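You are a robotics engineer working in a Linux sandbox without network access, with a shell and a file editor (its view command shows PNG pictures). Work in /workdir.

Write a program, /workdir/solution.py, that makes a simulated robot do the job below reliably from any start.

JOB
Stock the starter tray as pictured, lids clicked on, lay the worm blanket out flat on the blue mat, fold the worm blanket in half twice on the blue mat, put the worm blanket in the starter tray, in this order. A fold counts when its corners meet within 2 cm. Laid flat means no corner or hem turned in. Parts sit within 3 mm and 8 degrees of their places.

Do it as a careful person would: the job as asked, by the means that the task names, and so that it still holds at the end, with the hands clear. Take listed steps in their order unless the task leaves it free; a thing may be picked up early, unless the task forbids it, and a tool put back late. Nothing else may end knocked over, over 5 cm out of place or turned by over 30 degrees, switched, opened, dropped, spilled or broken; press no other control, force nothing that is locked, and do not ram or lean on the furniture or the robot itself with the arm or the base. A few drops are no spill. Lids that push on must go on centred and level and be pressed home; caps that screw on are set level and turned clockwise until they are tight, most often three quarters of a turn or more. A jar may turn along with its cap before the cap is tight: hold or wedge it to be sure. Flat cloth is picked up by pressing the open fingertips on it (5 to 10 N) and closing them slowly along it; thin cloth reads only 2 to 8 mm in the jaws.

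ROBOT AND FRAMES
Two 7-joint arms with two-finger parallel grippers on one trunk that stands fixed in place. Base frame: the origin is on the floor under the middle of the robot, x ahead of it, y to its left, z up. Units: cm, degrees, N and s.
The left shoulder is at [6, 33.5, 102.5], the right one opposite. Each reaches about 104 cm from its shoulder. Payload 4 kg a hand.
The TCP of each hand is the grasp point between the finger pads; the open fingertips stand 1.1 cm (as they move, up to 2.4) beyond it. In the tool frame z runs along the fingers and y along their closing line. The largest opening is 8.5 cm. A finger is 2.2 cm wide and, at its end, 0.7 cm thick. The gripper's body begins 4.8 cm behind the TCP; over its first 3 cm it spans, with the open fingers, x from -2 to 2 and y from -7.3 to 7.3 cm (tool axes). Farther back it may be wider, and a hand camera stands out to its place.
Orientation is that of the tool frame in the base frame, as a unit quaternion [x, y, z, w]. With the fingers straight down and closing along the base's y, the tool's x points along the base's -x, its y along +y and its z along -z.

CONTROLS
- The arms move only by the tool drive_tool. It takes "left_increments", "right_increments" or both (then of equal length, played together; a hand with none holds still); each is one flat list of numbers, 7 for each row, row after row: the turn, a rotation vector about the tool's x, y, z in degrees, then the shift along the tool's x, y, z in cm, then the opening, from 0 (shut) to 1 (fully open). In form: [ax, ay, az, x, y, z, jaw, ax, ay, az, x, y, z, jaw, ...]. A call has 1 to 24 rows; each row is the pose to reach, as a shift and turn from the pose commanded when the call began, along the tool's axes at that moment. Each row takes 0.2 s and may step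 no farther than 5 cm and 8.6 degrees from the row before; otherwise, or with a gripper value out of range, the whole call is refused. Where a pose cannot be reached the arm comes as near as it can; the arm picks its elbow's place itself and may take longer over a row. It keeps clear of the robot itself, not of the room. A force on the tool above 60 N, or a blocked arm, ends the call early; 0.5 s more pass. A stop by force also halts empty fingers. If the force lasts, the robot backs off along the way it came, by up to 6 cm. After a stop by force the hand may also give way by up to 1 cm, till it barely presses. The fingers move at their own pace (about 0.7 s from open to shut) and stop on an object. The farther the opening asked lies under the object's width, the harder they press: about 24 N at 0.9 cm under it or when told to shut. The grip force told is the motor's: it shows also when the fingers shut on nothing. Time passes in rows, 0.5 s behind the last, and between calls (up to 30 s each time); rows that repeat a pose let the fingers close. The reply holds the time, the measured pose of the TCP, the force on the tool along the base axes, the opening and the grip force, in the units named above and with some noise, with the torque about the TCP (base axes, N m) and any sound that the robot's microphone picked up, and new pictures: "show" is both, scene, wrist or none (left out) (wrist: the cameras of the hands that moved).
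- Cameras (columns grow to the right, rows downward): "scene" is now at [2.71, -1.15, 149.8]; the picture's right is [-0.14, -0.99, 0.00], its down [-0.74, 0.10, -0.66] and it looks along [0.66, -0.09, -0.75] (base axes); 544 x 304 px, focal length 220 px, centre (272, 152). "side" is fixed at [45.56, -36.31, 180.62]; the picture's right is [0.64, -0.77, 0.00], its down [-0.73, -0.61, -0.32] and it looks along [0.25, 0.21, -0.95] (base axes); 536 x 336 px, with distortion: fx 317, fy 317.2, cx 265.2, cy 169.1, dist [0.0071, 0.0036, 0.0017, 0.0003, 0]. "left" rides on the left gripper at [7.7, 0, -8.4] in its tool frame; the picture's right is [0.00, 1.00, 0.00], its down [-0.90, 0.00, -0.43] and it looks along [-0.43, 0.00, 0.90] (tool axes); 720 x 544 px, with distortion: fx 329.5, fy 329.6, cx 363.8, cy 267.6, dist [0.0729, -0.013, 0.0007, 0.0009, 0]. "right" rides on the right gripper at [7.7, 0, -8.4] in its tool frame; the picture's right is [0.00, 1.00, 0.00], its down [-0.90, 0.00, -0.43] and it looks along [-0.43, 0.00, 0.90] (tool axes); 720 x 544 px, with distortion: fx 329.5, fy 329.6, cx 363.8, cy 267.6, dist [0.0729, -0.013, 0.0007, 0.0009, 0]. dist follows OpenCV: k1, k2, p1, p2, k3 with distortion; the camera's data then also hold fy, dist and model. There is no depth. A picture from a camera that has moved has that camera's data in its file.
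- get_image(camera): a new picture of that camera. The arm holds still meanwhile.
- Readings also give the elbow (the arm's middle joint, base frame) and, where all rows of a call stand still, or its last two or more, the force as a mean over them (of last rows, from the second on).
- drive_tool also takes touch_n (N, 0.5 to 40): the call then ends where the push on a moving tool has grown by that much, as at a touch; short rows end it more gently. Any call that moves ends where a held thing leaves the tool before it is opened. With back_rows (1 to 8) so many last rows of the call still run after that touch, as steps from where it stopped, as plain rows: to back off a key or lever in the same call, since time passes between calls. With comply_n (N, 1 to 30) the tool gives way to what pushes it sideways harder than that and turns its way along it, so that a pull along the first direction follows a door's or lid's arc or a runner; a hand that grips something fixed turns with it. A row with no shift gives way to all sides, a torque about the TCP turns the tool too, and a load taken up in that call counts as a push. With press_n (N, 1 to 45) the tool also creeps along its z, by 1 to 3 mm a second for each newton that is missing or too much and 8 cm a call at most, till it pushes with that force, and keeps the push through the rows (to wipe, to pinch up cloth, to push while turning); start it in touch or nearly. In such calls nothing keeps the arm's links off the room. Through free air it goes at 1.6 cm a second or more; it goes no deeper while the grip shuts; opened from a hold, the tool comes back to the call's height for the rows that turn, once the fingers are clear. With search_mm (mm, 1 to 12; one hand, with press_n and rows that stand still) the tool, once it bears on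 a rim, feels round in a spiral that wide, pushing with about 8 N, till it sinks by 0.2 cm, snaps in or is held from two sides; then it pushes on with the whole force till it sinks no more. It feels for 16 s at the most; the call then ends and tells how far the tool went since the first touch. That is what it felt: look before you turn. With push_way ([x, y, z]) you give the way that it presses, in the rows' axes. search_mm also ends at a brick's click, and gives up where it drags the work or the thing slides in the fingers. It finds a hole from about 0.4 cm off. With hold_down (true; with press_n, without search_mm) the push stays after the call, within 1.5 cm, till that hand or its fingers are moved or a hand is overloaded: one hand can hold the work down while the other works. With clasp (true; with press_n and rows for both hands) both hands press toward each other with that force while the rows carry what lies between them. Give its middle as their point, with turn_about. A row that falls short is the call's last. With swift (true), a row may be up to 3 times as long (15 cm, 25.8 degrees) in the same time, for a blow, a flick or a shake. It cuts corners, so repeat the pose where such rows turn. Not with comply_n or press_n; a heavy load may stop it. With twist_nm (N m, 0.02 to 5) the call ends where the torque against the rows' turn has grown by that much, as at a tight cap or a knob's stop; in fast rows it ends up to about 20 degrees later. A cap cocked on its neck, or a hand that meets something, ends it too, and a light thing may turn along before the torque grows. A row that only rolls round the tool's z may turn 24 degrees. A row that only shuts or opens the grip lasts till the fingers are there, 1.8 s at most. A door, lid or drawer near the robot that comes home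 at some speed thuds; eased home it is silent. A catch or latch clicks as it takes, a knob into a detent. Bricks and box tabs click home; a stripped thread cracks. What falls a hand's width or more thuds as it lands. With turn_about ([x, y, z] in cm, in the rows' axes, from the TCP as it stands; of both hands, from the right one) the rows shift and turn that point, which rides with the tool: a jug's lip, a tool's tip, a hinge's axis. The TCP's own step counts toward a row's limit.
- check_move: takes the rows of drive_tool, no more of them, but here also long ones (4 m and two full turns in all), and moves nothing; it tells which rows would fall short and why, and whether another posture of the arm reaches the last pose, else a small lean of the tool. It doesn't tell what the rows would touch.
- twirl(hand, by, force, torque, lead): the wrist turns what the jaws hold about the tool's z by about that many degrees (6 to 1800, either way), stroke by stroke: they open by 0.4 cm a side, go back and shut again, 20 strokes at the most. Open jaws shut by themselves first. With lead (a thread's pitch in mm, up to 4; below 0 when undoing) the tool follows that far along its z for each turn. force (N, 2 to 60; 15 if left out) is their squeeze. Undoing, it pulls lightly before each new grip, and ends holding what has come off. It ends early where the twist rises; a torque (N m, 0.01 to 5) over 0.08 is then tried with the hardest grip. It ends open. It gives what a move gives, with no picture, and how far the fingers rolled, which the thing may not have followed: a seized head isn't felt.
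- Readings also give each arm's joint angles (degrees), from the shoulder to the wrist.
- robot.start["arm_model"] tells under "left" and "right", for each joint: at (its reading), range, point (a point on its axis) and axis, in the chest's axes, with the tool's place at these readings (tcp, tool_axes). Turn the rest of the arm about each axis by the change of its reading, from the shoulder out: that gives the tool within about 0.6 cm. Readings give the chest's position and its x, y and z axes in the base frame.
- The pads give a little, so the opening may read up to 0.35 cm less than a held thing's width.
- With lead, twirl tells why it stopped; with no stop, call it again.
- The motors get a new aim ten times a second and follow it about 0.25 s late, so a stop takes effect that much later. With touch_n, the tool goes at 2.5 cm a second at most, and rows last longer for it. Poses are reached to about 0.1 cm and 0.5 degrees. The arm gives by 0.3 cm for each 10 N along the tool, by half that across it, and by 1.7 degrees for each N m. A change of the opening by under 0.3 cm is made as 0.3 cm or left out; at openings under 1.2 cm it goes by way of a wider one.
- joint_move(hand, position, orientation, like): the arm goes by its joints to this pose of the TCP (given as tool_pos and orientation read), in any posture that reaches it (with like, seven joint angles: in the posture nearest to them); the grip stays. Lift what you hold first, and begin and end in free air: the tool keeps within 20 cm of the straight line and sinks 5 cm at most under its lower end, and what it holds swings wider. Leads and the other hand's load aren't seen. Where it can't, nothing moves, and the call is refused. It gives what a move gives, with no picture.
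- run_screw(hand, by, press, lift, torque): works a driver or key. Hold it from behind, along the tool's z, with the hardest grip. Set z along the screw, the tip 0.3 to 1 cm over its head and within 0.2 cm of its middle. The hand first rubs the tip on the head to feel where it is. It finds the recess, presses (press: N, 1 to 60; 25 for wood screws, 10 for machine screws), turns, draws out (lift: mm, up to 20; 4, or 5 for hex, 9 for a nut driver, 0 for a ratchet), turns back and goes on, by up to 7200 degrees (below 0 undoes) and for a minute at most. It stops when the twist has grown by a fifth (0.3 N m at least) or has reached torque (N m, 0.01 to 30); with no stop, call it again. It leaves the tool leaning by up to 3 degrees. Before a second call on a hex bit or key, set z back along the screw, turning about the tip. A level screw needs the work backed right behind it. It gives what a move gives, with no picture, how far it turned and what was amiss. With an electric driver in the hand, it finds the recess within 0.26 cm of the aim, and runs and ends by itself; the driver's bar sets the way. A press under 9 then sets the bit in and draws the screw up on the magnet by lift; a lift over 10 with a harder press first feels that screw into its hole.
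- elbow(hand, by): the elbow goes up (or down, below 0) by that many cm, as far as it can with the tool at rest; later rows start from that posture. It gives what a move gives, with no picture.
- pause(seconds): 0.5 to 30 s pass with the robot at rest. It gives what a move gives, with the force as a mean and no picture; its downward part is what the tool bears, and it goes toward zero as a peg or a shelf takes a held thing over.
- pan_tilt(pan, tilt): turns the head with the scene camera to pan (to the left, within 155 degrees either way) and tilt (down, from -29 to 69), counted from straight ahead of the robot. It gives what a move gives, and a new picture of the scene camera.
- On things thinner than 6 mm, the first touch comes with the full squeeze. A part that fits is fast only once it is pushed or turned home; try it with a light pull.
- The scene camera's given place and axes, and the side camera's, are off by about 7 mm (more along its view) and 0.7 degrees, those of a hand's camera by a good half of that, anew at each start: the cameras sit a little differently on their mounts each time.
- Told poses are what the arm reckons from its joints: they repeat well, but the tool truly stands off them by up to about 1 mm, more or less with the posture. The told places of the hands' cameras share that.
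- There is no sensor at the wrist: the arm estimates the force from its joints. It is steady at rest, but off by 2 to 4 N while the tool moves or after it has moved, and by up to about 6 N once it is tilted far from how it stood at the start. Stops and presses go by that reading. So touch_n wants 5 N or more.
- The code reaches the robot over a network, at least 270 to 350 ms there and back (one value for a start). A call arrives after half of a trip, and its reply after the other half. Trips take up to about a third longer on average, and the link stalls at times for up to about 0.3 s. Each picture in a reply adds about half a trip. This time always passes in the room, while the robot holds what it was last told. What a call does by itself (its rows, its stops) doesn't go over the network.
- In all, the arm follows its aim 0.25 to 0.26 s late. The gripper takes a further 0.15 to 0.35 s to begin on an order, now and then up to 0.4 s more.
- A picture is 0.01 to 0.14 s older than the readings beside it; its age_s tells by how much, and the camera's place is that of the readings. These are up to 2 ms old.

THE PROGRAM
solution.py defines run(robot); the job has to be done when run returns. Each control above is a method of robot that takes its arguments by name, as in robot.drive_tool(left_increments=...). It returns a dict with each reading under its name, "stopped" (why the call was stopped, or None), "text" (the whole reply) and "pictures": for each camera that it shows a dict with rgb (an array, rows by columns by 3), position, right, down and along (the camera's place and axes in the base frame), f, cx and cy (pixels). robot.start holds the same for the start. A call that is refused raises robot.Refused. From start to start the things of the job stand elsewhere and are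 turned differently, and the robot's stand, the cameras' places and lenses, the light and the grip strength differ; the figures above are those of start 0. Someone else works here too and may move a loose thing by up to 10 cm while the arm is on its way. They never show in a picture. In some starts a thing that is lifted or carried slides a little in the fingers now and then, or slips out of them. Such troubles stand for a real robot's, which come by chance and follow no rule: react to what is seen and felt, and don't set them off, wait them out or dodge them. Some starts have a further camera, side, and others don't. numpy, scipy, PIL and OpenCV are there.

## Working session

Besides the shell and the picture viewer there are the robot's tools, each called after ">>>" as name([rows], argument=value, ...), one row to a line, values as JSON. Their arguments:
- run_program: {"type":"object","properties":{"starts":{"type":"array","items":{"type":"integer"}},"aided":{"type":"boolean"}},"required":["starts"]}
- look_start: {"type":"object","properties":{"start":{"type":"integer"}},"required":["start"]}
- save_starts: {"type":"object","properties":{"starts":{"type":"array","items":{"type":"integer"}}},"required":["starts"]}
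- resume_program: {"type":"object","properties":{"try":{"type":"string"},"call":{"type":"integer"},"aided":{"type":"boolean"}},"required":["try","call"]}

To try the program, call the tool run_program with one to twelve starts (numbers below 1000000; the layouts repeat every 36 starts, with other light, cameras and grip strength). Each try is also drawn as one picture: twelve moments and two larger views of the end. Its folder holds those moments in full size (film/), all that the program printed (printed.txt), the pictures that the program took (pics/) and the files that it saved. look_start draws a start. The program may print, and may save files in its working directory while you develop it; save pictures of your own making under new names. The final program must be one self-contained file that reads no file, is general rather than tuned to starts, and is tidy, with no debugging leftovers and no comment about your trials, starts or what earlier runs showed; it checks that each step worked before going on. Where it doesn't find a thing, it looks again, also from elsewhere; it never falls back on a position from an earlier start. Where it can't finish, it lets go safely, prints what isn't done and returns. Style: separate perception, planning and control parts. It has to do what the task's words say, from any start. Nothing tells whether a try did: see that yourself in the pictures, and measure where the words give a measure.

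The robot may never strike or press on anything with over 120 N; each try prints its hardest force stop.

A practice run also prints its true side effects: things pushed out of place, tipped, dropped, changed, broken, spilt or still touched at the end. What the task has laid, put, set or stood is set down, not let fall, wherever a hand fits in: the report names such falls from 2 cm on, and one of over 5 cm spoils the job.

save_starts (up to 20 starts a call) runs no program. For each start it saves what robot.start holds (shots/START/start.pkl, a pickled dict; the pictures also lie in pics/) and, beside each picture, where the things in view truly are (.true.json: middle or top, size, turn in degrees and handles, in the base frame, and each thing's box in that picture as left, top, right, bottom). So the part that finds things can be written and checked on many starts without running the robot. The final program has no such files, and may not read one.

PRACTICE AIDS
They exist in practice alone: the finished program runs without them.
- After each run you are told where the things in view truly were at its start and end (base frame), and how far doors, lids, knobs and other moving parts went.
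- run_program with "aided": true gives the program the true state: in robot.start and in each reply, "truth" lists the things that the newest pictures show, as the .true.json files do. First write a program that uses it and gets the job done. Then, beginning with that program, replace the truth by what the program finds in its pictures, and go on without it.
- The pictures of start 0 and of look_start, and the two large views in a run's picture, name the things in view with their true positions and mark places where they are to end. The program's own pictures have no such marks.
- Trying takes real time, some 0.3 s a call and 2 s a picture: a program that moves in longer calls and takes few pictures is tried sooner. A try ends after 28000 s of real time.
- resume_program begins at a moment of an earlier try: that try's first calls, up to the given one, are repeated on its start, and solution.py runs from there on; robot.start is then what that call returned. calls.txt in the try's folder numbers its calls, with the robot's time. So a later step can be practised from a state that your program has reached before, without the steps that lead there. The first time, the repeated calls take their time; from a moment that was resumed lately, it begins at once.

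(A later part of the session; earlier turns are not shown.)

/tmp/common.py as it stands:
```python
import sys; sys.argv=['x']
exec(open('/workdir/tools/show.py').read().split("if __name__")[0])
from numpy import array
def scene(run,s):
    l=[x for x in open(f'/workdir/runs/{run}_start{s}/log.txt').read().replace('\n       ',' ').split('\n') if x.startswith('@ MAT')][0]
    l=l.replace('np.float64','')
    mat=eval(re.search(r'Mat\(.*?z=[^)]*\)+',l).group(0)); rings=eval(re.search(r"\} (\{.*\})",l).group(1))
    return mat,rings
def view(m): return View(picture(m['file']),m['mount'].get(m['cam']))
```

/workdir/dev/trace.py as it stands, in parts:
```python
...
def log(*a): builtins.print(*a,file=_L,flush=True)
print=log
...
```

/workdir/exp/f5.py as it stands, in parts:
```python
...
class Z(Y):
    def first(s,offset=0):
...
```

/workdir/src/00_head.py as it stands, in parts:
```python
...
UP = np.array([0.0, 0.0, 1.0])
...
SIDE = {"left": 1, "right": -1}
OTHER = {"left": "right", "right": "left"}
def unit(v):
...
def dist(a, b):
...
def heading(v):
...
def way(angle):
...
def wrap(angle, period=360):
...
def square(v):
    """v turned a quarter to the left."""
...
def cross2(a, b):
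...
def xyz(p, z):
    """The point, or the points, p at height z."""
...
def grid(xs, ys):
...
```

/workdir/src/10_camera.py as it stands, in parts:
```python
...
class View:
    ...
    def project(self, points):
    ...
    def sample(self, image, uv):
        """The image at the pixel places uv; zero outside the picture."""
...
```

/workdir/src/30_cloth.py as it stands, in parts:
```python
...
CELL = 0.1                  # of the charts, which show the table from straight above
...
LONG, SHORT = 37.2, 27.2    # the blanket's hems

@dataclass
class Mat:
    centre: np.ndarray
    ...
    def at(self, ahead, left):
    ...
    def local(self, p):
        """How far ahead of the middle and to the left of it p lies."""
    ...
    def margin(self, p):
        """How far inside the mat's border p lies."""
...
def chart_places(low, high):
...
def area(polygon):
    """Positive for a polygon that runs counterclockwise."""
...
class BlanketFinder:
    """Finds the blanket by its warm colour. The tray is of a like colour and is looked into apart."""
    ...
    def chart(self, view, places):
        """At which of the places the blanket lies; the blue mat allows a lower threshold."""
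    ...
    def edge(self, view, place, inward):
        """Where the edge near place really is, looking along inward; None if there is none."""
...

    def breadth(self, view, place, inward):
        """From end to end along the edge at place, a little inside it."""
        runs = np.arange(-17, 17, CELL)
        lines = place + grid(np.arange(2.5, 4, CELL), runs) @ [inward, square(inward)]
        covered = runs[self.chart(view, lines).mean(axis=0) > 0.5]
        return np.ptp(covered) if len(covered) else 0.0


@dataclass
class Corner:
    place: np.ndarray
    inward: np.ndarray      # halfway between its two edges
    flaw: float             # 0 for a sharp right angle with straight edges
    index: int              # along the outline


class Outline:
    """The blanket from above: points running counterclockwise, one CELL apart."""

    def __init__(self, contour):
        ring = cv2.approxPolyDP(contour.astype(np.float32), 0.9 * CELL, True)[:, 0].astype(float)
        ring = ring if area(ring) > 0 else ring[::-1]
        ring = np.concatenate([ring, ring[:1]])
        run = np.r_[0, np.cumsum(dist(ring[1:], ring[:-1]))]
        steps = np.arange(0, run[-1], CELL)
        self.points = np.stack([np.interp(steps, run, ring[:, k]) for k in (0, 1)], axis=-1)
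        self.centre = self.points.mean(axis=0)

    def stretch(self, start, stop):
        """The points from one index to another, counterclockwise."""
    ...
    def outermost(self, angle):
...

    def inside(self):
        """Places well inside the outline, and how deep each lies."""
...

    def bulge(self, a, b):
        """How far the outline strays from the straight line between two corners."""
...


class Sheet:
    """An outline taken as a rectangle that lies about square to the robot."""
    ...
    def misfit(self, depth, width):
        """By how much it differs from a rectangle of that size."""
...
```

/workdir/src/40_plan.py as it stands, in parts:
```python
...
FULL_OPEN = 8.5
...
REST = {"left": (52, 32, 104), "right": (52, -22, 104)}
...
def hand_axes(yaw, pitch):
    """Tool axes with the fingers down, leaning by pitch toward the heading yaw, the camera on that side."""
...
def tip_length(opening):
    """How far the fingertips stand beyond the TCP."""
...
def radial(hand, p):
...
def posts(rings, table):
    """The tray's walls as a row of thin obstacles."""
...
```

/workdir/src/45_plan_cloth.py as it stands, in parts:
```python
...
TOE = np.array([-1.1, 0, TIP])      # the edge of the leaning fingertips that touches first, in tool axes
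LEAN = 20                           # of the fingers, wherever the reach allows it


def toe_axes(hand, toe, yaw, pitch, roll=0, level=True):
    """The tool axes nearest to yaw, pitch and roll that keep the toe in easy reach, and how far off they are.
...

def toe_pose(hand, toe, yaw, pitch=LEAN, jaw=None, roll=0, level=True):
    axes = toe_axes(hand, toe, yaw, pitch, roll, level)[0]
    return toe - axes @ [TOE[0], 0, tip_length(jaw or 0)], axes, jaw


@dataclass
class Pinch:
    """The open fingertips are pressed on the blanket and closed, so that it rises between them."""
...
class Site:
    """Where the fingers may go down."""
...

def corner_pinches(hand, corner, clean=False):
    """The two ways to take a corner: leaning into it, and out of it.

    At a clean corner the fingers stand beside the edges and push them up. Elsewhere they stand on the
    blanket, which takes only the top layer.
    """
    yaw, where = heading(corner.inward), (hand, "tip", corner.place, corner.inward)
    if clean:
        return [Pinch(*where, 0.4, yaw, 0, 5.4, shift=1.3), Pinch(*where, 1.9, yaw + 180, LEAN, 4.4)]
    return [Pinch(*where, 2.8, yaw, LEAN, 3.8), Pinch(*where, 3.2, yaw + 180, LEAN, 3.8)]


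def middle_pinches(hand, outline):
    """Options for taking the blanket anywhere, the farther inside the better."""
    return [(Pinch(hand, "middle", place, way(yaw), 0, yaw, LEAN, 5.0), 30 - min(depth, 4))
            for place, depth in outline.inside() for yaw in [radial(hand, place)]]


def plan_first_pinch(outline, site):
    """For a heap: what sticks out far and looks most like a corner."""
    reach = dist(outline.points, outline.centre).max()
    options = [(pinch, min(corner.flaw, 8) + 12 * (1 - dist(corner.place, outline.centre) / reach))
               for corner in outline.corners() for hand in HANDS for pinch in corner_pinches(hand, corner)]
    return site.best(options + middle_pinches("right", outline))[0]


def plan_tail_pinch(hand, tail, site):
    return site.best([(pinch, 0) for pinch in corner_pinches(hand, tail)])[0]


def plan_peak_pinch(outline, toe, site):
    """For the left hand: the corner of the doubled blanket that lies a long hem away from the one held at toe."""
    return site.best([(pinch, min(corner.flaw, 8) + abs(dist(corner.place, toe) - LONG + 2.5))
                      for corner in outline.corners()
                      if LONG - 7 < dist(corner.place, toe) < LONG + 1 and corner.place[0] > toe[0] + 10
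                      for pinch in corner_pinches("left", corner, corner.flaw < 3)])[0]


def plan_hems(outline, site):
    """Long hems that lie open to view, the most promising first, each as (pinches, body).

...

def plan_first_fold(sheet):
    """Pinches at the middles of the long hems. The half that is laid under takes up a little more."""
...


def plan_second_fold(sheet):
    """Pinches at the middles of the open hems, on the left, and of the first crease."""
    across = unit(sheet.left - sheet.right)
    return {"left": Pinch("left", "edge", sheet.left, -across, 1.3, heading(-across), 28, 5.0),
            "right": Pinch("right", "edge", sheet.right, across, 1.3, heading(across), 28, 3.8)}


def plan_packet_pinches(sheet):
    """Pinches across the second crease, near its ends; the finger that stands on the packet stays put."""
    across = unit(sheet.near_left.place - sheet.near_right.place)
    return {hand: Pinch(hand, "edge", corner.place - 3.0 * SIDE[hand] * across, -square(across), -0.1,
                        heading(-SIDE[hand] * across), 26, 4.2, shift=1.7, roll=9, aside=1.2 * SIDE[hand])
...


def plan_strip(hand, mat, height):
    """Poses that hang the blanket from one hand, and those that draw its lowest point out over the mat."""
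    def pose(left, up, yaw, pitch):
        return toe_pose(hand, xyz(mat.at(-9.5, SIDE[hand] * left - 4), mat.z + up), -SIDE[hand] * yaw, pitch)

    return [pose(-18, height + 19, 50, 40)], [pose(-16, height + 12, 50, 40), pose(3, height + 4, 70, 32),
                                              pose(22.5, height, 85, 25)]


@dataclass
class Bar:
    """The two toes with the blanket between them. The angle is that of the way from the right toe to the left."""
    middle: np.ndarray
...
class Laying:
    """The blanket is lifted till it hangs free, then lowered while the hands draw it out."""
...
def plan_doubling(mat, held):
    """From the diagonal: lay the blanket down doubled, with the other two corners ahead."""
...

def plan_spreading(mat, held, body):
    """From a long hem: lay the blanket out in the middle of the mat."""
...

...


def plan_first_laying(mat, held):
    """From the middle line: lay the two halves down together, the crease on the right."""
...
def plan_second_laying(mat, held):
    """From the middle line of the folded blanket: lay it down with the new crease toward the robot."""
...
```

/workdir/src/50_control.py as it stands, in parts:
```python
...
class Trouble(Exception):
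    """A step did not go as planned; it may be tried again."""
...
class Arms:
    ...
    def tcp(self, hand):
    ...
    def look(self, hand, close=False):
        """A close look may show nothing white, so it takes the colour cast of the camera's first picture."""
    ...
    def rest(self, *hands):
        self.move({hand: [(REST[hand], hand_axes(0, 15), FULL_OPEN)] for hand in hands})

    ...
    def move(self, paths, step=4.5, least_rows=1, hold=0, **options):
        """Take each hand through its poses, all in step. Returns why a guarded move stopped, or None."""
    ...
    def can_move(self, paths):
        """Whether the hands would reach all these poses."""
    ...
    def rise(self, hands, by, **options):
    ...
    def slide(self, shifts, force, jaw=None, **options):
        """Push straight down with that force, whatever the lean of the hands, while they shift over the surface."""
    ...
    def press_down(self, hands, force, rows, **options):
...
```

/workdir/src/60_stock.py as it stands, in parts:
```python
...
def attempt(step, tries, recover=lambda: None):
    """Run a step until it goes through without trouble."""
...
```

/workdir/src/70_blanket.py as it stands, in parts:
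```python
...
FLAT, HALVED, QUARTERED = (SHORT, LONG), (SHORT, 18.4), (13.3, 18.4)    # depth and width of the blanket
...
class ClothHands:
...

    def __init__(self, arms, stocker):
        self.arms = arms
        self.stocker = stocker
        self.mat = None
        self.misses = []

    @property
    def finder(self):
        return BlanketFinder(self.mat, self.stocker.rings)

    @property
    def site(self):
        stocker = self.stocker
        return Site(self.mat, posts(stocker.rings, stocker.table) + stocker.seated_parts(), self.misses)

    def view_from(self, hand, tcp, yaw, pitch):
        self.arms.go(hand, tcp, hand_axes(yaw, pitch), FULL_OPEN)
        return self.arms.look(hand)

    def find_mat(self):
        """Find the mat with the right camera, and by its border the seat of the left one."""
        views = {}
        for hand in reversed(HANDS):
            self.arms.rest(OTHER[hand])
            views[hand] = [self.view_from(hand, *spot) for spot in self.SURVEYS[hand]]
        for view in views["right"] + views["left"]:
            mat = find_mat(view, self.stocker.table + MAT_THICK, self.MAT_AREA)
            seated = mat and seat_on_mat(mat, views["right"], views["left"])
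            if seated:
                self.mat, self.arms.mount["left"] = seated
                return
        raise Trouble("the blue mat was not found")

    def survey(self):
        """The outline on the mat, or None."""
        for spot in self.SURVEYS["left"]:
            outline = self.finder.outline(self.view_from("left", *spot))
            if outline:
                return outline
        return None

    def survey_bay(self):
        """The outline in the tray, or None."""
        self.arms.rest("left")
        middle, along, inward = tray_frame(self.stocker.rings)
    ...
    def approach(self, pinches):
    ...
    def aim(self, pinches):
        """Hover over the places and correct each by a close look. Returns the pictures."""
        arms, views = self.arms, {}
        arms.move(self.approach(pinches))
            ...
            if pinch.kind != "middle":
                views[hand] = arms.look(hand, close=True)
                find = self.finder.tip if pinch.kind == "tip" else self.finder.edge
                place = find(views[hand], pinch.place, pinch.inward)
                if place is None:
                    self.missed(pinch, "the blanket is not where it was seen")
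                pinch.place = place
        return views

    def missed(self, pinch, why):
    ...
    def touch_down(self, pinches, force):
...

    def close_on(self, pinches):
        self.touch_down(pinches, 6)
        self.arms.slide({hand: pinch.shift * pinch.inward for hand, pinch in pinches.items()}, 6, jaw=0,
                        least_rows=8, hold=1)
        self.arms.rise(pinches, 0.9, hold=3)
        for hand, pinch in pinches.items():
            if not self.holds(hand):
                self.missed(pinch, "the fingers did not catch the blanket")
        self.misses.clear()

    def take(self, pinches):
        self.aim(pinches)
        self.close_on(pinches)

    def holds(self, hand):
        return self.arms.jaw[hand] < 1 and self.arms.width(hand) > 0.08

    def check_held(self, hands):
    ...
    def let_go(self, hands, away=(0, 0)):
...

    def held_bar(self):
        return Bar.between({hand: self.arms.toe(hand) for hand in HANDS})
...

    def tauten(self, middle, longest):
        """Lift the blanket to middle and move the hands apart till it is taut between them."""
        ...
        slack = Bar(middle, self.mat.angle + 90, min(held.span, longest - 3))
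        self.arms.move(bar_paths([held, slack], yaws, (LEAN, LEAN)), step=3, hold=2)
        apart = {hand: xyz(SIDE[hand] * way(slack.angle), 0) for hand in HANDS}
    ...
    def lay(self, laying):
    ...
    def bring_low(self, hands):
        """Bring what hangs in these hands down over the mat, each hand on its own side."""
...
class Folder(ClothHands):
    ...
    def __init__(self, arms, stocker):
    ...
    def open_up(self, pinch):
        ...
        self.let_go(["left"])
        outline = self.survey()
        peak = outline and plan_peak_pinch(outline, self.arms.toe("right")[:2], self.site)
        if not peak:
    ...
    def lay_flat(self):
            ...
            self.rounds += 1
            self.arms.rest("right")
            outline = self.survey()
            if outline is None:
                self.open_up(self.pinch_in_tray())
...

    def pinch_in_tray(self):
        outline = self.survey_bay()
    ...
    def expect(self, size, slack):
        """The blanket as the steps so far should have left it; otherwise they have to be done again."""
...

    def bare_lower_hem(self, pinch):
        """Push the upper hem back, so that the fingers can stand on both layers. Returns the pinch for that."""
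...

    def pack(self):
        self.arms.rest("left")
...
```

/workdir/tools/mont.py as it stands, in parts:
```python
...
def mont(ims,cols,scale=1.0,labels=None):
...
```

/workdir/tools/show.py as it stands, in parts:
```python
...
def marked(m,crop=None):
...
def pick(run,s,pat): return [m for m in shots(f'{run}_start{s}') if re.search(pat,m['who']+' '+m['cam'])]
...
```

```bash
cd /workdir && cp -r src old/src_024 && python - <<'E'
import re
def sub(f,a,b,n=1):
    s=open(f).read(); assert s.count(a)>=1,(f,a); open(f,'w').write(s.replace(a,b,n))
def between(f,a,b,new):
    s=open(f).read(); i=s.index(a); j=s.index(b,i) if b else len(s); open(f,'w').write(s[:i]+new+s[j:])
C='src/30_cloth.py'
between(C,'    def breadth(self','@dataclass\nclass Corner','''    def breadth(self, view, place, inward):
        """From end to end along the edge at place, a little inside it."""
        runs = np.arange(5, 17, CELL)
        lines = [place + grid(np.arange(2.5, 4, CELL), side * runs) @ [inward, square(inward)] for side in (1, -1)]
        return sum(runs[np.argmin(self.chart(view, line).mean(axis=0) > 0.5)] for line in lines)

    def seam(self, view, a, b):
        """How sharp a line runs over the blanket about midway between a and b."""
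        grey = np.log(view.rgb.mean(axis=-1) + 0.01)
        offsets = grid(np.arange(-4.5, 4.5, CELL), np.arange(-2.5, 2.5, 0.08))
        bands = [(a + b) / 2 + offsets @ [along, square(along)] for along in way(heading(b - a) + np.arange(-10, 11)).T]
        profiles = view.sample(grey, view.project(xyz(np.array(bands), self.mat.z + 0.3))).mean(axis=1)
        return np.abs(profiles[:, :-6] + profiles[:, 6:] - 2 * profiles[:, 3:-3]).max() / 2

    def upper_hems(self, view, outline):
        """Of the blanket doubled along its diagonal: long hems that run over it, as (corner, corner, doubt)."""
        seams = [(a, b, self.seam(view, a.place, b.place)) for a, b in outline.long_chords()
                 if a.index < b.index and outline.depth((a.place + b.place) / 2) > 3]
        return [(a, b, 0.2 / seam) for a, b, seam in seams if seam > 0.009]


''')
sub(C,'''        self.centre = self.points.mean(axis=0)
''','''        self.centre = self.points.mean(axis=0)
        self.cover = area(self.points) / (LONG * SHORT)
''')
between(C,'    def inside(self):','    def bulge(self','''    def ends(self):
        """The two points that lie farthest apart, the left one first."""
        hull = ConvexHull(self.points).vertices
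        pair = max(combinations(hull, 2), key=lambda pair: dist(*self.points[list(pair)]))
        ends = [replace(self.corner(index), inward=unit(self.centre - self.points[index])) for index in pair]
        return sorted(ends, key=lambda end: -end.place[1])

    def depth(self, place):
        """How far inside the outline place lies."""
        return cv2.pointPolygonTest(self.points.astype(np.float32), tuple(place), True)

    def inside(self):
        """Places well inside the outline."""
        places = chart_places(self.points.min(axis=0), self.points.max(axis=0))[::20, ::20].reshape(-1, 2)
        return [place for place in places if self.depth(place) > 1.5]

    def long_chords(self):
        return [(a, b) for a, b in permutations(self.corners(), 2) if LONG - 7 < dist(a.place, b.place) < LONG + 2]

    def outer_hems(self):
        """Long hems along the outline, as (corner, corner, doubt)."""
        return [(a, b, self.bulge(a, b)) for a, b in self.long_chords() if self.bulge(a, b) < 4.5]

''')
P='src/45_plan_cloth.py'
between(P,'def toe_pose(','@dataclass\nclass Pinch','''def toe_pose(hand, toe, yaw, pitch=LEAN, jaw=None, roll=0, level=True):
    """A hand that leans the other way is raised, so that the fingertips' front edge is at the toe's height."""
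    axes = toe_axes(hand, toe, yaw, pitch, roll, level)[0]
    return toe - axes @ [TOE[0], 0, tip_length(jaw or 0)] + max(2 * TOE[0] * axes[2, 0], 0) * UP, axes, jaw


''')
between(P,'def corner_pinches(','def plan_first_fold','''def corner_pinches(hand, corner, clean=False):
    """The two ways to take a corner: facing into it, and out of it.

    At a clean corner the fingers stand beside the edges and push them up. Elsewhere they stand on the
    blanket, which takes only the top layer.
    """
    yaw, where = heading(corner.inward), (hand, "tip", corner.place, corner.inward)
    if clean:
        return [Pinch(*where, -0.2, yaw, -15, 4.4), Pinch(*where, 1.9, yaw + 180, LEAN, 4.4)]
    return [Pinch(*where, 2.8, yaw, LEAN, 4.6), Pinch(*where, 3.2, yaw + 180, LEAN, 4.6)]


def middle_pinches(hand, outline):
    """Options for taking the top layer anywhere, best a few fingers inside the outline."""
    return [(Pinch(hand, "middle", place, way(yaw), 0, yaw, LEAN, 5.5), abs(outline.depth(place) - 4))
            for place in outline.inside() for yaw in [radial(hand, place)]]


def plan_first_pinch(outline, site, by_end):
    """An end of a heap is most likely a corner. Layers that cling together part best from inside."""
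    ends = [(pinch, 3 * rank + (hand != HANDS[rank])) for rank, end in enumerate(outline.ends())
            for hand in HANDS for pinch in corner_pinches(hand, end)]
    middles = [(pinch, cost + (7 if by_end else -30)) for pinch, cost in middle_pinches("right", outline)]
    return site.best(ends + middles)[0]


def plan_tail_pinch(hand, tail, site):
    return site.best([(pinch, 0) for pinch in corner_pinches(hand, tail)])[0]


def plan_hems(hems, outline, site, last_body):
    """Ways to take these hems, the most promising first, each as (pinches, body).

    body is 1 if the blanket lies on the robot's side of the hem, else -1. A hem that hung free when
    the blanket was last spread is the cleaner one.
    """
    plans = []
    for a, b, doubt in hems:
        left, right = sorted((a, b), key=lambda corner: -corner.place @ way(80))
        body = int(np.sign(cross2(left.place - right.place, outline.centre - right.place)))
        best = {hand: site.best([(pinch, min(corner.flaw, 8) / 2)
                                 for pinch in corner_pinches(hand, corner, corner.flaw < 5)])
                for hand, corner in zip(HANDS, (left, right))}
        cost = sum(cost for _, cost in best.values()) + doubt + max(LONG - dist(a.place, b.place), 0) / 2
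        if abs(wrap(heading(left.place - right.place) - 80)) < 65 and cost < 45:
            plans.append((cost + 7 * (body == last_body), {hand: best[hand][0] for hand in HANDS}, body))
    return [plan[1:] for plan in sorted(plans, key=lambda plan: plan[0])]


def plan_wipe(sheet, mat, side):
    """Strokes (from, by) that draw the far (1) or the near (-1) corners apart and outward.

    They tow the blanket along, which also rolls out what is turned under at the other hem.
    """
    corners = (sheet.far_left, sheet.far_right) if side > 0 else (sheet.near_left, sheet.near_right)
    across = unit(corners[0].place - corners[1].place)
    tow = np.clip(1.2 - side * (mat.local(sheet.outline.centre)[0] - FLAT_AHEAD), 1, 3.5)
    return {hand: (corner.place + 2.6 * corner.inward, 1.2 * SIDE[hand] * across - tow * side * square(across))
            for hand, corner in zip(HANDS, corners)}


''')
sub(P,'''LEAN = 20                           # of the fingers, wherever the reach allows it
''','''LEAN = 20                           # of the fingers, wherever the reach allows it
FLAT_AHEAD = -2.2                   # of the flat blanket's middle from the mat's
''')
between(P,'def plan_second_fold','def plan_packet_pinches','''def plan_second_fold(sheet):
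    """Pinches at the middles of the open hems, on the left, and of the first crease.

    At the hems the fingers lean back, and their front edge comes down on the upper layer.
    """
    across = unit(sheet.left - sheet.right)
    return {"left": Pinch("left", "edge", sheet.left, -across, -0.65, heading(-across), -12, 3.8),
            "right": Pinch("right", "edge", sheet.right, across, 1.3, heading(across), 28, 3.8)}


''')
between(P,'def plan_strip','@dataclass\nclass Bar','''def plan_strip(hand, mat, height):
    """Poses that hang the blanket from one hand, and paths that draw its lowest point out under the other."""
    def pose(left, up, yaw, pitch):
        return toe_pose(hand, xyz(mat.at(-9.5, SIDE[hand] * left - 4), mat.z + up), -SIDE[hand] * yaw, pitch)

    watching = xyz(mat.at(-16, -SIDE[hand] * 14 - 4), mat.z + 30), hand_axes(0, 15), FULL_OPEN
    return [pose(-18, height + 19, 50, 40)], {
        hand: [pose(-16, height + 12, 50, 40), pose(3, height + 4, 70, 32), pose(22.5, height, 85, 25)],
        OTHER[hand]: [(None, None, None)] * 2 + [watching]}


''')
between(P,'def plan_spreading','def plan_first_laying','''def plan_spreading(mat, held, body, pitches):
    """From a long hem: lay the blanket out a little beyond its place on the mat."""
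    def bar(ahead, up):
        return Bar(xyz(mat.at(FLAT_AHEAD + ahead, 0), mat.z + up), mat.angle + 90, held.span)

    run = 30.5 if body > 0 else 29.0
    return Laying([bar(0, SHORT + 2.4)], bar(body * (SHORT / 2 - 0.2), 0), -body * way(mat.angle),
                  ((run, SHORT + 2.4), (run, SHORT - 1.5), (4, 3), (0, 0.6)), 2.4, pitches)


''')
B='src/70_blanket.py'
sub(B,'''        self.misses = []

''','''        self.misses = []
        self.view = None        # the last picture of the whole mat

''')
between(B,'    def survey(self):','    def survey_bay','''    def survey(self):
        """The outline on the mat, or None."""
        self.arms.rest("right")
        for spot in self.SURVEYS["left"]:
            self.view = self.view_from("left", *spot)
            outline = self.finder.outline(self.view)
            if outline:
                return outline
        return None

''')
between(B,'    def close_on(self','    def holds(self','''    def close_on(self, pinches):
        """Close the fingers, which stand on the blanket, and lift it a little."""
        shifts = {hand: pinch.shift * pinch.inward for hand, pinch in pinches.items()}
        attempt(lambda: self.arms.slide(shifts, 6, jaw=0, least_rows=8, hold=1), 2)
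        self.arms.rise(pinches, 0.9, hold=3)
        for hand, pinch in pinches.items():
            if not self.holds(hand):
                self.missed(pinch, "the fingers did not catch the blanket")
        self.misses.clear()

    def take(self, pinches):
        self.aim(pinches)
        self.touch_down(pinches, 6)
        self.close_on(pinches)

''')
sub(B,'''    def held_bar(self):''','''    def unpinch(self, hands):
        """Open the fingers while they press on the blanket, which draws out the ridge between them."""
        self.arms.press_down(hands, 4, 5)
        self.arms.press_down(hands, 4, 7, jaw=4.6)
        self.arms.rise(hands, 11, step=2.5)

    def held_bar(self):''')
sub(B,'def tauten(self, middle, longest):','def tauten(self, middle, longest, pitches=(LEAN, LEAN)):')
sub(B,'yaws, (LEAN, LEAN)), step=3','yaws, pitches), step=3')
between(B,'    def __init__(self, arms, stocker):\n        super()','    def pinch_in_tray','''    def __init__(self, arms, stocker):
        super().__init__(arms, stocker)
        self.done = 0           # steps that hold so far
        self.openings = 0       # in all
        self.spreads = 0        # since the last opening
        self.doubled = False    # the blanket lies as an opening has left it
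        self.body = 0           # as the blanket was last spread
        self.wipes = []         # hems still to be wiped after that

    # ---- laying out

    def show_tail(self, hand):
        """Let the blanket hang from one hand and trail over the mat.

        Returns its lowest point, and about how far that is from the fingers along the cloth.
        """
        arms, free = self.arms, OTHER[hand]
        for height in (28, 14):
            arms.rest(free)
            lifting, drawing = plan_strip(hand, self.mat, height)
            arms.move({hand: [(arms.tcp(hand) + 12 * UP, None, None)] + lifting}, step=4, hold=2)
            self.check_held([hand])
            arms.move(drawing, step=2.5)
            strip = self.finder.outline(arms.look(free))
            if strip:
                tail = strip.outermost(self.mat.angle + 90 * SIDE[free])
                trail = SIDE[hand] * (arms.toe(hand)[1] - tail.place[1])
                if trail > 14:
                    return tail, height + trail - 7
        raise Trouble("the blanket's lowest point was not found")

    def take_tail(self, hand):
        """Take the lowest point of what hangs from the other hand. Returns how far the two holds are apart."""
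        def step():
            tail, length = self.show_tail(OTHER[hand])
            pinch = plan_tail_pinch(hand, tail, self.site)
            if pinch is None:
                raise Trouble("the blanket's lowest point lies too near other things")
            self.take({hand: pinch})
            return length

        def recover():
            self.let_go([hand])
            self.check_held([OTHER[hand]])

        return attempt(step, 2, recover)

    def take_diagonal(self, pinch):
        """Pass the blanket from hand to hand by its lowest point, till it is taut between opposite corners."""
        hand = pinch.hand
        self.arms.rest(OTHER[hand])
        self.take({hand: pinch})
        for needed in (39.3, 39.3, 38.5, 37):
            if self.take_tail(OTHER[hand]) > needed - 2:
                self.tauten(xyz(self.mat.at(-6, -3), self.mat.z + 22), 40.5)
                if self.held_bar().span > needed:
                    return
            self.bring_low(HANDS)
            self.let_go([hand])
            hand = OTHER[hand]
        raise Trouble("two opposite corners were not found")

    def open_up(self, pinch):
        """Hang the blanket by its diagonal and lay it down doubled, which shows the other two corners."""
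        self.openings += 1
        self.spreads, self.doubled, self.body, self.wipes = 0, False, 0, []
        if pinch is None:
            raise Trouble("the blanket lies where the fingers cannot take it")
        self.take_diagonal(pinch)
        self.lay(plan_doubling(self.mat, self.held_bar()))
        self.let_go(HANDS)
        self.doubled = True

    def spread(self, pinches, body):
        """Lift the blanket by a long hem and lay it out."""
        self.spreads += 1
        self.take(pinches)
        self.doubled, self.body, self.wipes = False, body, [-body, body, -body, body]
        pitches = [pinches[hand].pitch for hand in HANDS]
        self.tauten(xyz(self.mat.at(-2, -1), self.mat.z + 18), LONG - 1.5, pitches)
        self.lay(plan_spreading(self.mat, self.held_bar(), body, pitches))
        self.unpinch(HANDS)

    def wipe(self, strokes):
        """Smooth the blanket with the shut fingertips."""
        self.arms.move({hand: [toe_pose(hand, xyz(place, self.mat.z + up), radial(hand, place), jaw=0)
                               for up in (12, 3, 1.2)] for hand, (place, _) in strokes.items()})
        self.arms.press_down(HANDS, 5, 4)
        self.arms.slide({hand: shift for hand, (_, shift) in strokes.items()}, 4, step=0.5)
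        self.arms.rise(HANDS, 11, step=2.5)

    def lies_as(self, sheet, size, slack):
        return sheet.misfit(*size) < slack and abs(sheet.angle) < 15 and self.mat.margin(sheet.places).min() > 0

    def choose_hem(self, outline):
        """The best way to take a long hem that the arms can reach, or None."""
        if self.doubled and self.spreads < 2:
            hems = self.finder.upper_hems(self.view, outline)
        else:
            hems = outline.outer_hems() if outline.cover > 0.6 + 0.05 * min(self.spreads, 6) - 0.05 else []
        plans = plan_hems(hems, outline, self.site, self.body)[:3]
        return next((plan for plan in plans if self.arms.can_move(self.approach(plan[0]))), None)

    def lay_flat(self):
        """Open the blanket up, spread it and smooth it, each as often as it takes."""
        while self.openings < 12 and self.spreads < 14:
            outline = self.survey()
            if outline is None:
                self.open_up(self.pinch_in_tray())
                continue
            sheet, ease = Sheet(outline), min(self.spreads, 8)
            if outline.cover > 0.975 - 0.003 * ease and self.lies_as(sheet, FLAT, 1.1 + 0.08 * ease):
                return
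            if self.wipes and sheet.misfit(*FLAT) < (3.0 if len(self.wipes) > 2 else 1.8):
                self.wipe(plan_wipe(sheet, self.mat, self.wipes.pop(0)))
                continue
            hem = self.choose_hem(outline)
            if hem:
                self.spread(*hem)
            else:
                folded = min(sheet.misfit(*HALVED), sheet.misfit(*QUARTERED)) < 3.5
                self.open_up(plan_first_pinch(outline, self.site, self.openings % 3 < 2 and not folded))
        raise Trouble("the blanket would not lie flat")

''')
sub(B,'''        self.arms.rest("right")
        outline = self.survey()
        if outline is None or not self.lies_as''','''        outline = self.survey()
        if outline is None or not self.lies_as''')
between(B,'    def bare_lower_hem','    def pack(self)','''    def take_both_hems(self, pinch):
        """Draw the upper hem back, rock the fingertips onto the lower layer and pinch that; it bears the upper."""
        arms, hand = self.arms, pinch.hand
        self.aim({hand: pinch})
        self.touch_down({hand: pinch}, 5)
        arms.slide({hand: 1.9 * pinch.inward}, 4, step=0.35)
        lower = self.finder.edge(arms.look(hand, close=True), pinch.place + pinch.inward, pinch.inward)
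        footing = 1.0 if lower is None else (arms.toe(hand)[:2] - lower) @ pinch.inward
        if footing < 0.6:
            arms.slide({hand: min(0.9 - footing, 1.4) * pinch.inward}, 4, step=0.35)
        toe = arms.toe(hand) + 2 * TOE[0] * -arms.axes(hand)[2, 0] * UP
        arms.move({hand: [toe_pose(hand, toe, pinch.yaw, pitch) for pitch in (0, 12, 24)]}, least_rows=3,
                  press_n=5, push_way=(arms.axes(hand).T @ -UP).tolist())
        self.close_on({hand: pinch})
        arms.rise([hand], 1.3, hold=1)
        if self.finder.breadth(arms.look(hand, close=True), pinch.place, pinch.inward) > SHORT - 2:
            arms.rise([hand], -1.8)
            self.unpinch([hand])
            raise Trouble("the lower layer was not caught")

    def fold_again(self):
        """The same for the folded blanket, the other way across."""
        pinches = plan_second_fold(self.expect(HALVED, 1.4))
        self.take_both_hems(pinches["left"])
        self.take({"right": pinches["right"]})
        laying = plan_second_laying(self.mat, self.held_bar())
        self.lay(laying)
        self.let_go(HANDS, -1.2 * laying.back)

''')
sub(B,'''        """Hover over the places and correct each by a close look. Returns the pictures."""
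        arms, views = self.arms, {}''','''        """Hover over the places and correct each by a close look."""
        arms = self.arms''')
sub(B,'''                views[hand] = arms.look(hand, close=True)
''','')
sub(B,'find(views[hand], pinch','find(arms.look(hand, close=True), pinch')
sub(B,'''                pinch.place = place
        return views
''','''                pinch.place = place
''')
sub('src/50_control.py','''        self.move({hand: [(REST[hand], hand_axes(0, 15), FULL_OPEN)] for hand in hands})''','''        away = [hand for hand in hands if dist(self.tcp(hand), REST[hand]) > 0.5 or self.jaw[hand] < FULL_OPEN]
        if away:
            self.move({hand: [(REST[hand], hand_axes(0, 15), FULL_OPEN)] for hand in away})''')
E
grep -n "def press_down" -A2 src/50_control.py; cat dev/load.py dev/data.py; cat tools/tr.py tools/fl.py
```

```text
107:    def press_down(self, hands, force, rows, **options):
108-        return self.slide({hand: (0, 0) for hand in hands}, force, least_rows=rows, **options)
109-
import sys,glob,time
sys.path[:0]=['/workdir/tools','/workdir/dev']
from data import *; from mont import mont
for _f in sorted(glob.glob('/workdir/src/*.py')): exec(compile(open(_f).read(),_f,'exec'))
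np.set_printoptions(precision=2,suppress=True,linewidth=200)
NAMES={'green feed jar':(JAR,'green'),'blue grit jar':(JAR,'blue'),'red lime jar':(JAR,'red'),'worm tea bottle':(BOTTLE,'yellow'),'green jar lid':(LID,'green'),'blue jar lid':(LID,'blue'),'red jar lid':(LID,'red'),'yellow bottle cap':(CAP,'yellow')}
import json,glob,pickle,os,cv2,numpy as np
def picture(f):
    d=json.load(open(f[:-4]+'.json')); d['rgb']=cv2.imread(f)[:,:,::-1].copy(); return d
def shots(r):
    r=glob.glob(f'/workdir/runs/{r}')[0] if not r.startswith('/') else r
    fs=sorted(f for f in glob.glob(r+'/pics/*.png') if not os.path.basename(f).startswith('000_'))
    mf=sorted(glob.glob(r+'/meta*.pkl'),key=lambda f:int(f.split('meta')[-1][:-4])); ms=[]
    for f,g in zip(fs,mf):
        m=pickle.load(open(g,'rb')); m['n']=int(g.split('meta')[-1][:-4]); m['file']=f
        m['T']={t['name']:t for t in (m['truth'] or [])}; ms.append(m)
    return ms
def run9(s,run='009'):
    r=f'/workdir/runs/{run}_start{s}'
    fs=sorted(f for f in glob.glob(r+'/pics/*.png') if not os.path.basename(f).startswith('000_'))
    ms=[pickle.load(open(f,'rb')) for f in sorted(glob.glob(r+'/meta*.pkl'))]
    names=[]; n=None
    for l in open(r+'/log.txt'):
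        if l.startswith('====='): n=l[6:].split(' [')[0]
        if l.startswith('PIC'): names.append(n)
    for f,m,n in zip(fs,ms,names): m['file']=f; m['name']=n; m['T']={t['name']:t for t in m['truth'] if 'centre' in t}
    return ms
import sys,re
run,ss,pat,n=sys.argv[1],sys.argv[2],sys.argv[3],int(sys.argv[4])
def short(l):
    l=re.sub(r' t\d+/\d+','',l.rstrip()); l=re.sub(r' \| B.*','',l) if len(sys.argv)<6 else l; l=re.sub(r'\s+',' ',l); l=l.replace('[ ','[').replace(' ]',']').replace("'",'')
    l=re.sub(r'^(\d+ \w+):\d+<(\w+)<?\S*',r'\1<\2',l); return l[:210 if len(sys.argv)<6 else 300]
for s in ss.split(','):
    L=[l for l in open(f'/workdir/runs/{run}_start{s}/log.txt') if ' PIC ' not in l]
    for i,l in enumerate(L):
        if re.search(pat,l):
            print('==',s); [print('  ',short(x)) for x in L[max(0,i-n):i+1]]
import sys,re
for l in open(f'/workdir/runs/{sys.argv[1]}/log.txt'):
    if re.match('TRUE|toes|FEAT|CAN False|tip|Trace|   SHORT|NOTE',l) or (len(sys.argv)>2 and re.search(sys.argv[2],l)) or 'STOP' in l:
        l=l.replace('np.float64','').replace('array','').replace("'",''); l=re.sub(r' \| B.*','',l)
        l=re.sub(r'\s+',' ',l); l=l.replace(', ',' ').replace('] [','|').replace('[[','[').replace(']]',']').replace('TRUE ','').replace('(','').replace(')','').replace('[ ','[').replace(' ]',']')
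        print(l[:200])
```

```bash
cd /workdir && cat > /tmp/pp.py <<'E'
import json,glob,numpy as np
for d in sorted(glob.glob('/workdir/shots/*'),key=lambda d:int(d.split('/')[-1])):
    T={}
    for f in glob.glob(d+'/**/*.true.json',recursive=True):
        j=json.load(open(f)); 
        for t in (j if isinstance(j,list) else j.get('things',[])): T[t['name']]=t
    P=[(n,t.get('centre') or t.get('middle')) for n,t in T.items() if any(w in n for w in('jar','bottle'))]
    print(d.split('/')[-1],[(round(p[0]),round(p[1])) for n,p in sorted(P,key=lambda q:-q[1][1])][:4] if P else list(T)[:3])
E
python /tmp/pp.py
cat > /tmp/t1.py <<'E'
exec(open('/tmp/common.py').read())
ims=[];lab=[]
for s in range(12):
    mat,rings=scene('024',s); F=BlanketFinder(mat,rings); site=Site(mat,posts(rings,74.0),[])
    ms=pick('024',s,'survey'); M=[m for m in ms if 'open_up' in m['who']]
    for m in [ms[0]]+M[:3]:
        v=view(m); o=F.outline(v); im=marked(m)
        if m is ms[0]: P=[plan_first_pinch(o,site,True),plan_first_pinch(o,site,False)]; tag=''
        else:
            H=F.upper_hems(v,o); pl=plan_hems(H,o,site,0); P=list(pl[0][0].values()) if pl else []; tag=f"{[round(h[2]) for h in H]} b{pl[0][1] if pl else ''}"
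        for p in P:
            u=v.project(xyz(p.toe,74.4)).astype(int); w=v.project(xyz(p.toe+3*way(p.yaw),74.4)).astype(int)
            cv2.arrowedLine(im,tuple(u),tuple(w),(255,0,0) if p.hand=='left' else (255,0,255),3)
        ims.append(im[0:340,170:650]); lab.append(f"s{s} {m['n']} {tag}")
cv2.imwrite('v/a.png',mont(ims,8,0.49,lab))
E
python /tmp/t1.py
```

```text
0 [(57, -14), (63, -16), (56, -19), (63, -24)]
1 [(54, -16), (62, -17), (56, -22), (55, -30)]
2 [(52, -10), (62, -16), (56, -20), (55, -27)]
3 [(52, -12), (55, -18), (63, -22), (62, -30)]
4 [(62, -1), (57, -19), (55, -27), (63, -27)]
5 [(52, -8), (63, -18), (55, -21), (64, -27)]
6 [(54, -13), (55, -19), (63, -19), (62, -26)]
7 [(52, 4), (56, -17), (62, -18), (56, -26)]
8 [(62, -16), (56, -19), (62, -21), (56, -28)]
9 [(56, -16), (62, -16), (56, -23), (63, -23)]
10 [(54, -14), (60, -18), (54, -19), (61, -24)]
11 [(57, -13), (63, -16), (54, -20), (63, -24)]
12 [(52, -8), (62, -18), (54, -19), (62, -25)]
13 [(52, 2), (63, -15), (56, -19), (60, -24)]
14 [(54, -15), (63, -16), (56, -20), (59, -29)]
15 [(58, -17), (52, -18), (63, -19), (62, -29)]
16 [(55, -15), (62, -19), (54, -21), (64, -25)]
17 [(61, -15), (54, -16), (59, -23), (63, -30)]
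18 [(56, -18), (62, -21), (60, -28), (53, -29)]
19 [(55, -14), (62, -18), (56, -20), (57, -28)]
20 [(56, -15), (63, -19), (56, -20), (61, -27)]
21 [(56, -17), (62, -18), (57, -22), (62, -23)]
22 [(54, -13), (61, -19), (55, -25), (61, -27)]
23 [(60, -15), (52, -19), (58, -21), (61, -27)]
```

View /workdir/v/a.png

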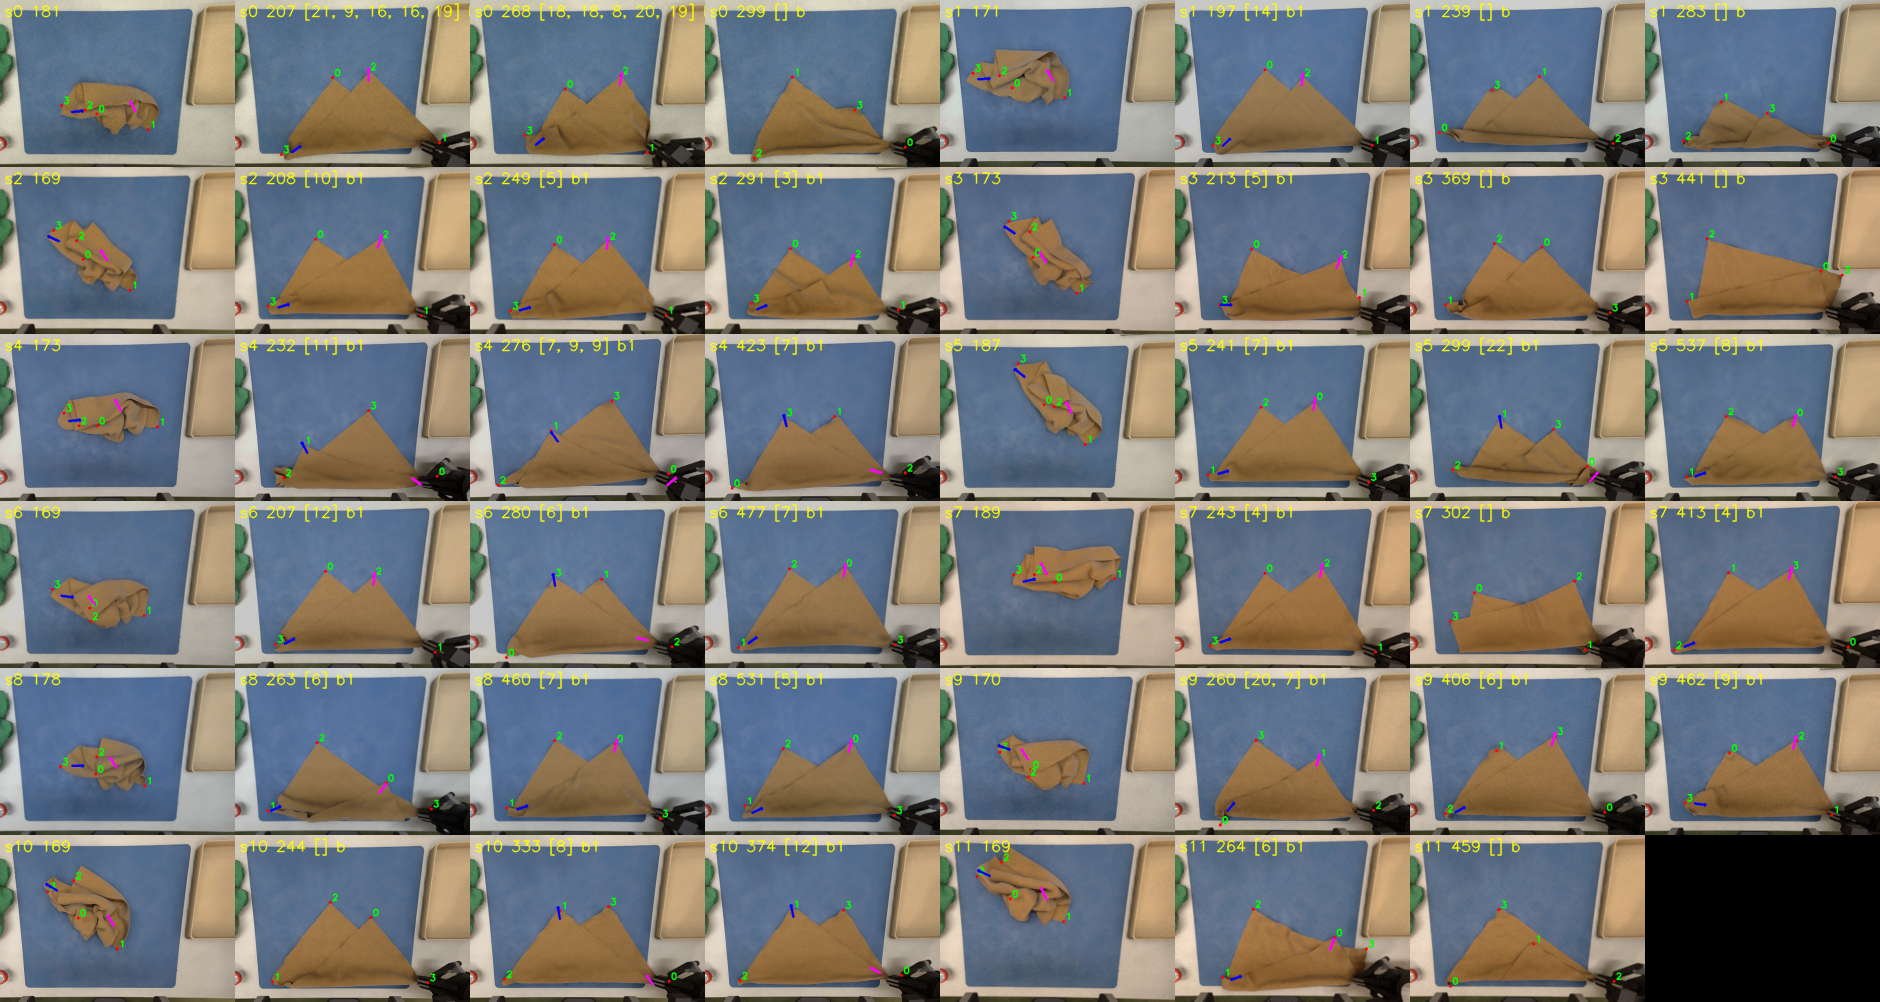

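```bash
cd /workdir && cat > /tmp/t2.py <<'E'
exec(open('/tmp/common.py').read())
for s,n in ((10,244),(3,369),(1,239),(11,459),(0,299),(1,197)):
    mat,rings=scene('024',s); F=BlanketFinder(mat,rings)
    m=[m for m in pick('024',s,'survey') if m['n']==n][0]; v=view(m); o=F.outline(v)
    print(s,n,[(np.round(c.place).tolist(),round(c.flaw,1)) for c in o.corners()],m['T']['worm blanket']['own_corners'])
    for a,b in combinations(o.corners(),2):
        if dist(a.place,b.place)>26: print('   ',np.round(a.place),np.round(b.place),round(dist(a.place,b.place),1),round(o.depth((a.place+b.place)/2),1),round(1000*F.seam(v,a.place,b.place)))
E
python /tmp/t2.py; python tools/show.py 024 10,3 'survey.*open_up' 0:2 2 1.3 170,650,0,340
```

```text
10 244 [([56.0, 27.0], np.float64(8.2)), ([57.0, -15.0], np.float64(3.7)), ([73.0, -0.0], np.float64(3.7)), ([77.0, 11.0], np.float64(1.5))] [[73.2, -0.2, 74.6], [55.5, 27.2, 74.3], [76.9, 10.7, 74.7], [55.9, -15.5, 76.7]]
    [56. 27.] [ 57. -15.] 42.3 2.2 126
    [56. 27.] [73. -0.] 32.2 6.3 8
    [56. 27.] [77. 11.] 26.4 0.7 59
    [ 57. -15.] [77. 11.] 32.6 2.7 9
3 369 [([52.0, -24.0], np.float64(8.8)), ([57.0, -24.0], np.float64(4.2)), ([58.0, -21.0], np.float64(12.3)), ([73.0, 2.0], np.float64(1.7)), ([74.0, 14.0], np.float64(1.1)), ([58.0, 27.0], np.float64(14.3)), ([55.0, -14.0], np.float64(6.6)), ([51.0, -15.0], np.float64(7.3)), ([52.0, -21.0], np.float64(7.1))] [[73.3, 1.7, 75.2], [58.0, 27.5, 74.4], [74.2, 13.8, 74.6], [56.3, -16.6, 76.0]]
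    [ 52. -24.] [73.  2.] 33.1 -1.0 43
    [ 52. -24.] [74. 14.] 43.5 2.8 5
    [ 52. -24.] [58. 27.] 51.5 0.7 197
    [ 57. -24.] [73.  2.] 30.5 -2.6 11
    [ 57. -24.] [74. 14.] 41.5 1.2 7
    [ 57. -24.] [58. 27.] 51.2 2.8 12
    [ 58. -21.] [73.  2.] 27.6 -2.0 34
    [ 58. -21.] [74. 14.] 38.4 1.7 8
    [ 58. -21.] [58. 27.] 48.4 3.5 10
    [73.  2.] [58. 27.] 29.8 4.2 14
    [73.  2.] [ 51. -15.] 28.0 2.7 8
    [73.  2.] [ 52. -21.] 30.8 0.3 35
    [74. 14.] [ 55. -14.] 34.1 5.1 5
    [74. 14.] [ 51. -15.] 36.8 6.4 5
    [74. 14.] [ 52. -21.] 40.8 4.1 7
    [58. 27.] [ 55. -14.] 41.8 2.3 112
    [58. 27.] [ 51. -15.] 42.7 0.4 149
    [58. 27.] [ 52. -21.] 48.2 0.6 188
1 239 [([56.0, -17.0], np.float64(6.9)), ([58.0, -15.0], np.float64(9.0)), ([74.0, 2.0], np.float64(1.7)), ([60.0, 29.0], np.float64(6.7))] [[60.0, 28.5, 77.3], [74.3, 2.1, 74.3], [57.0, -16.9, 77.1], [71.0, 14.5, 76.1]]
    [ 56. -17.] [74.  2.] 26.6 0.0 36
    [ 56. -17.] [60. 29.] 45.7 1.6 105
    [ 58. -15.] [60. 29.] 43.7 2.9 105
    [74.  2.] [60. 29.] 30.3 2.6 13
11 459 [([58.0, -23.0], np.float64(9.9)), ([58.0, -19.0], np.float64(11.5)), ([74.0, 13.0], np.float64(4.3)), ([55.0, 27.0], np.float64(6.0)), ([55.0, -14.0], np.float64(9.5)), ([52.0, -17.0], np.float64(7.3)), ([53.0, -21.0], np.float64(5.4))] [[54.1, 26.2, 75.7], [65.8, 3.6, 75.9], [56.0, -17.7, 76.6], [74.5, 12.7, 75.2]]
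    [ 58. -23.] [74. 13.] 39.5 -2.9 8
    [ 58. -23.] [55. 27.] 50.9 0.6 73
    [ 58. -19.] [74. 13.] 35.7 -1.3 21
    [ 58. -19.] [55. 27.] 46.3 0.3 127
    [74. 13.] [ 55. -14.] 33.7 1.1 29
    [74. 13.] [ 52. -17.] 37.9 1.5 27
    [74. 13.] [ 53. -21.] 39.7 -0.0 32
    [55. 27.] [ 55. -14.] 41.9 -1.0 122
    [55. 27.] [ 52. -17.] 45.0 -2.6 243
    [55. 27.] [ 53. -21.] 48.2 -1.9 131
0 299 [([52.0, 24.0], np.float64(5.2)), ([55.0, -17.0], np.float64(4.6)), ([74.0, 13.0], np.float64(1.9))] [[56.3, -16.9, 76.2], [74.5, 12.6, 74.9], [52.4, 23.8, 74.1], [66.2, -3.0, 77.4]]
    [52. 24.] [ 55. -17.] 41.6 -0.7 212
    [ 55. -17.] [74. 13.] 35.5 1.9 21
1 197 [([54.0, 27.0], np.float64(5.4)), ([56.0, -15.0], np.float64(4.2)), ([74.0, 3.0], np.float64(4.5)), ([76.0, 13.0], np.float64(1.2))] [[76.3, 12.7, 74.3], [55.9, -16.8, 74.6], [74.2, 2.7, 74.3], [55.7, 27.8, 74.3]]
    [54. 27.] [ 56. -15.] 41.5 0.1 219
    [54. 27.] [74.  3.] 31.6 6.2 14
    [54. 27.] [76. 13.] 26.6 1.7 40
    [ 56. -15.] [76. 13.] 33.9 3.6 7
```

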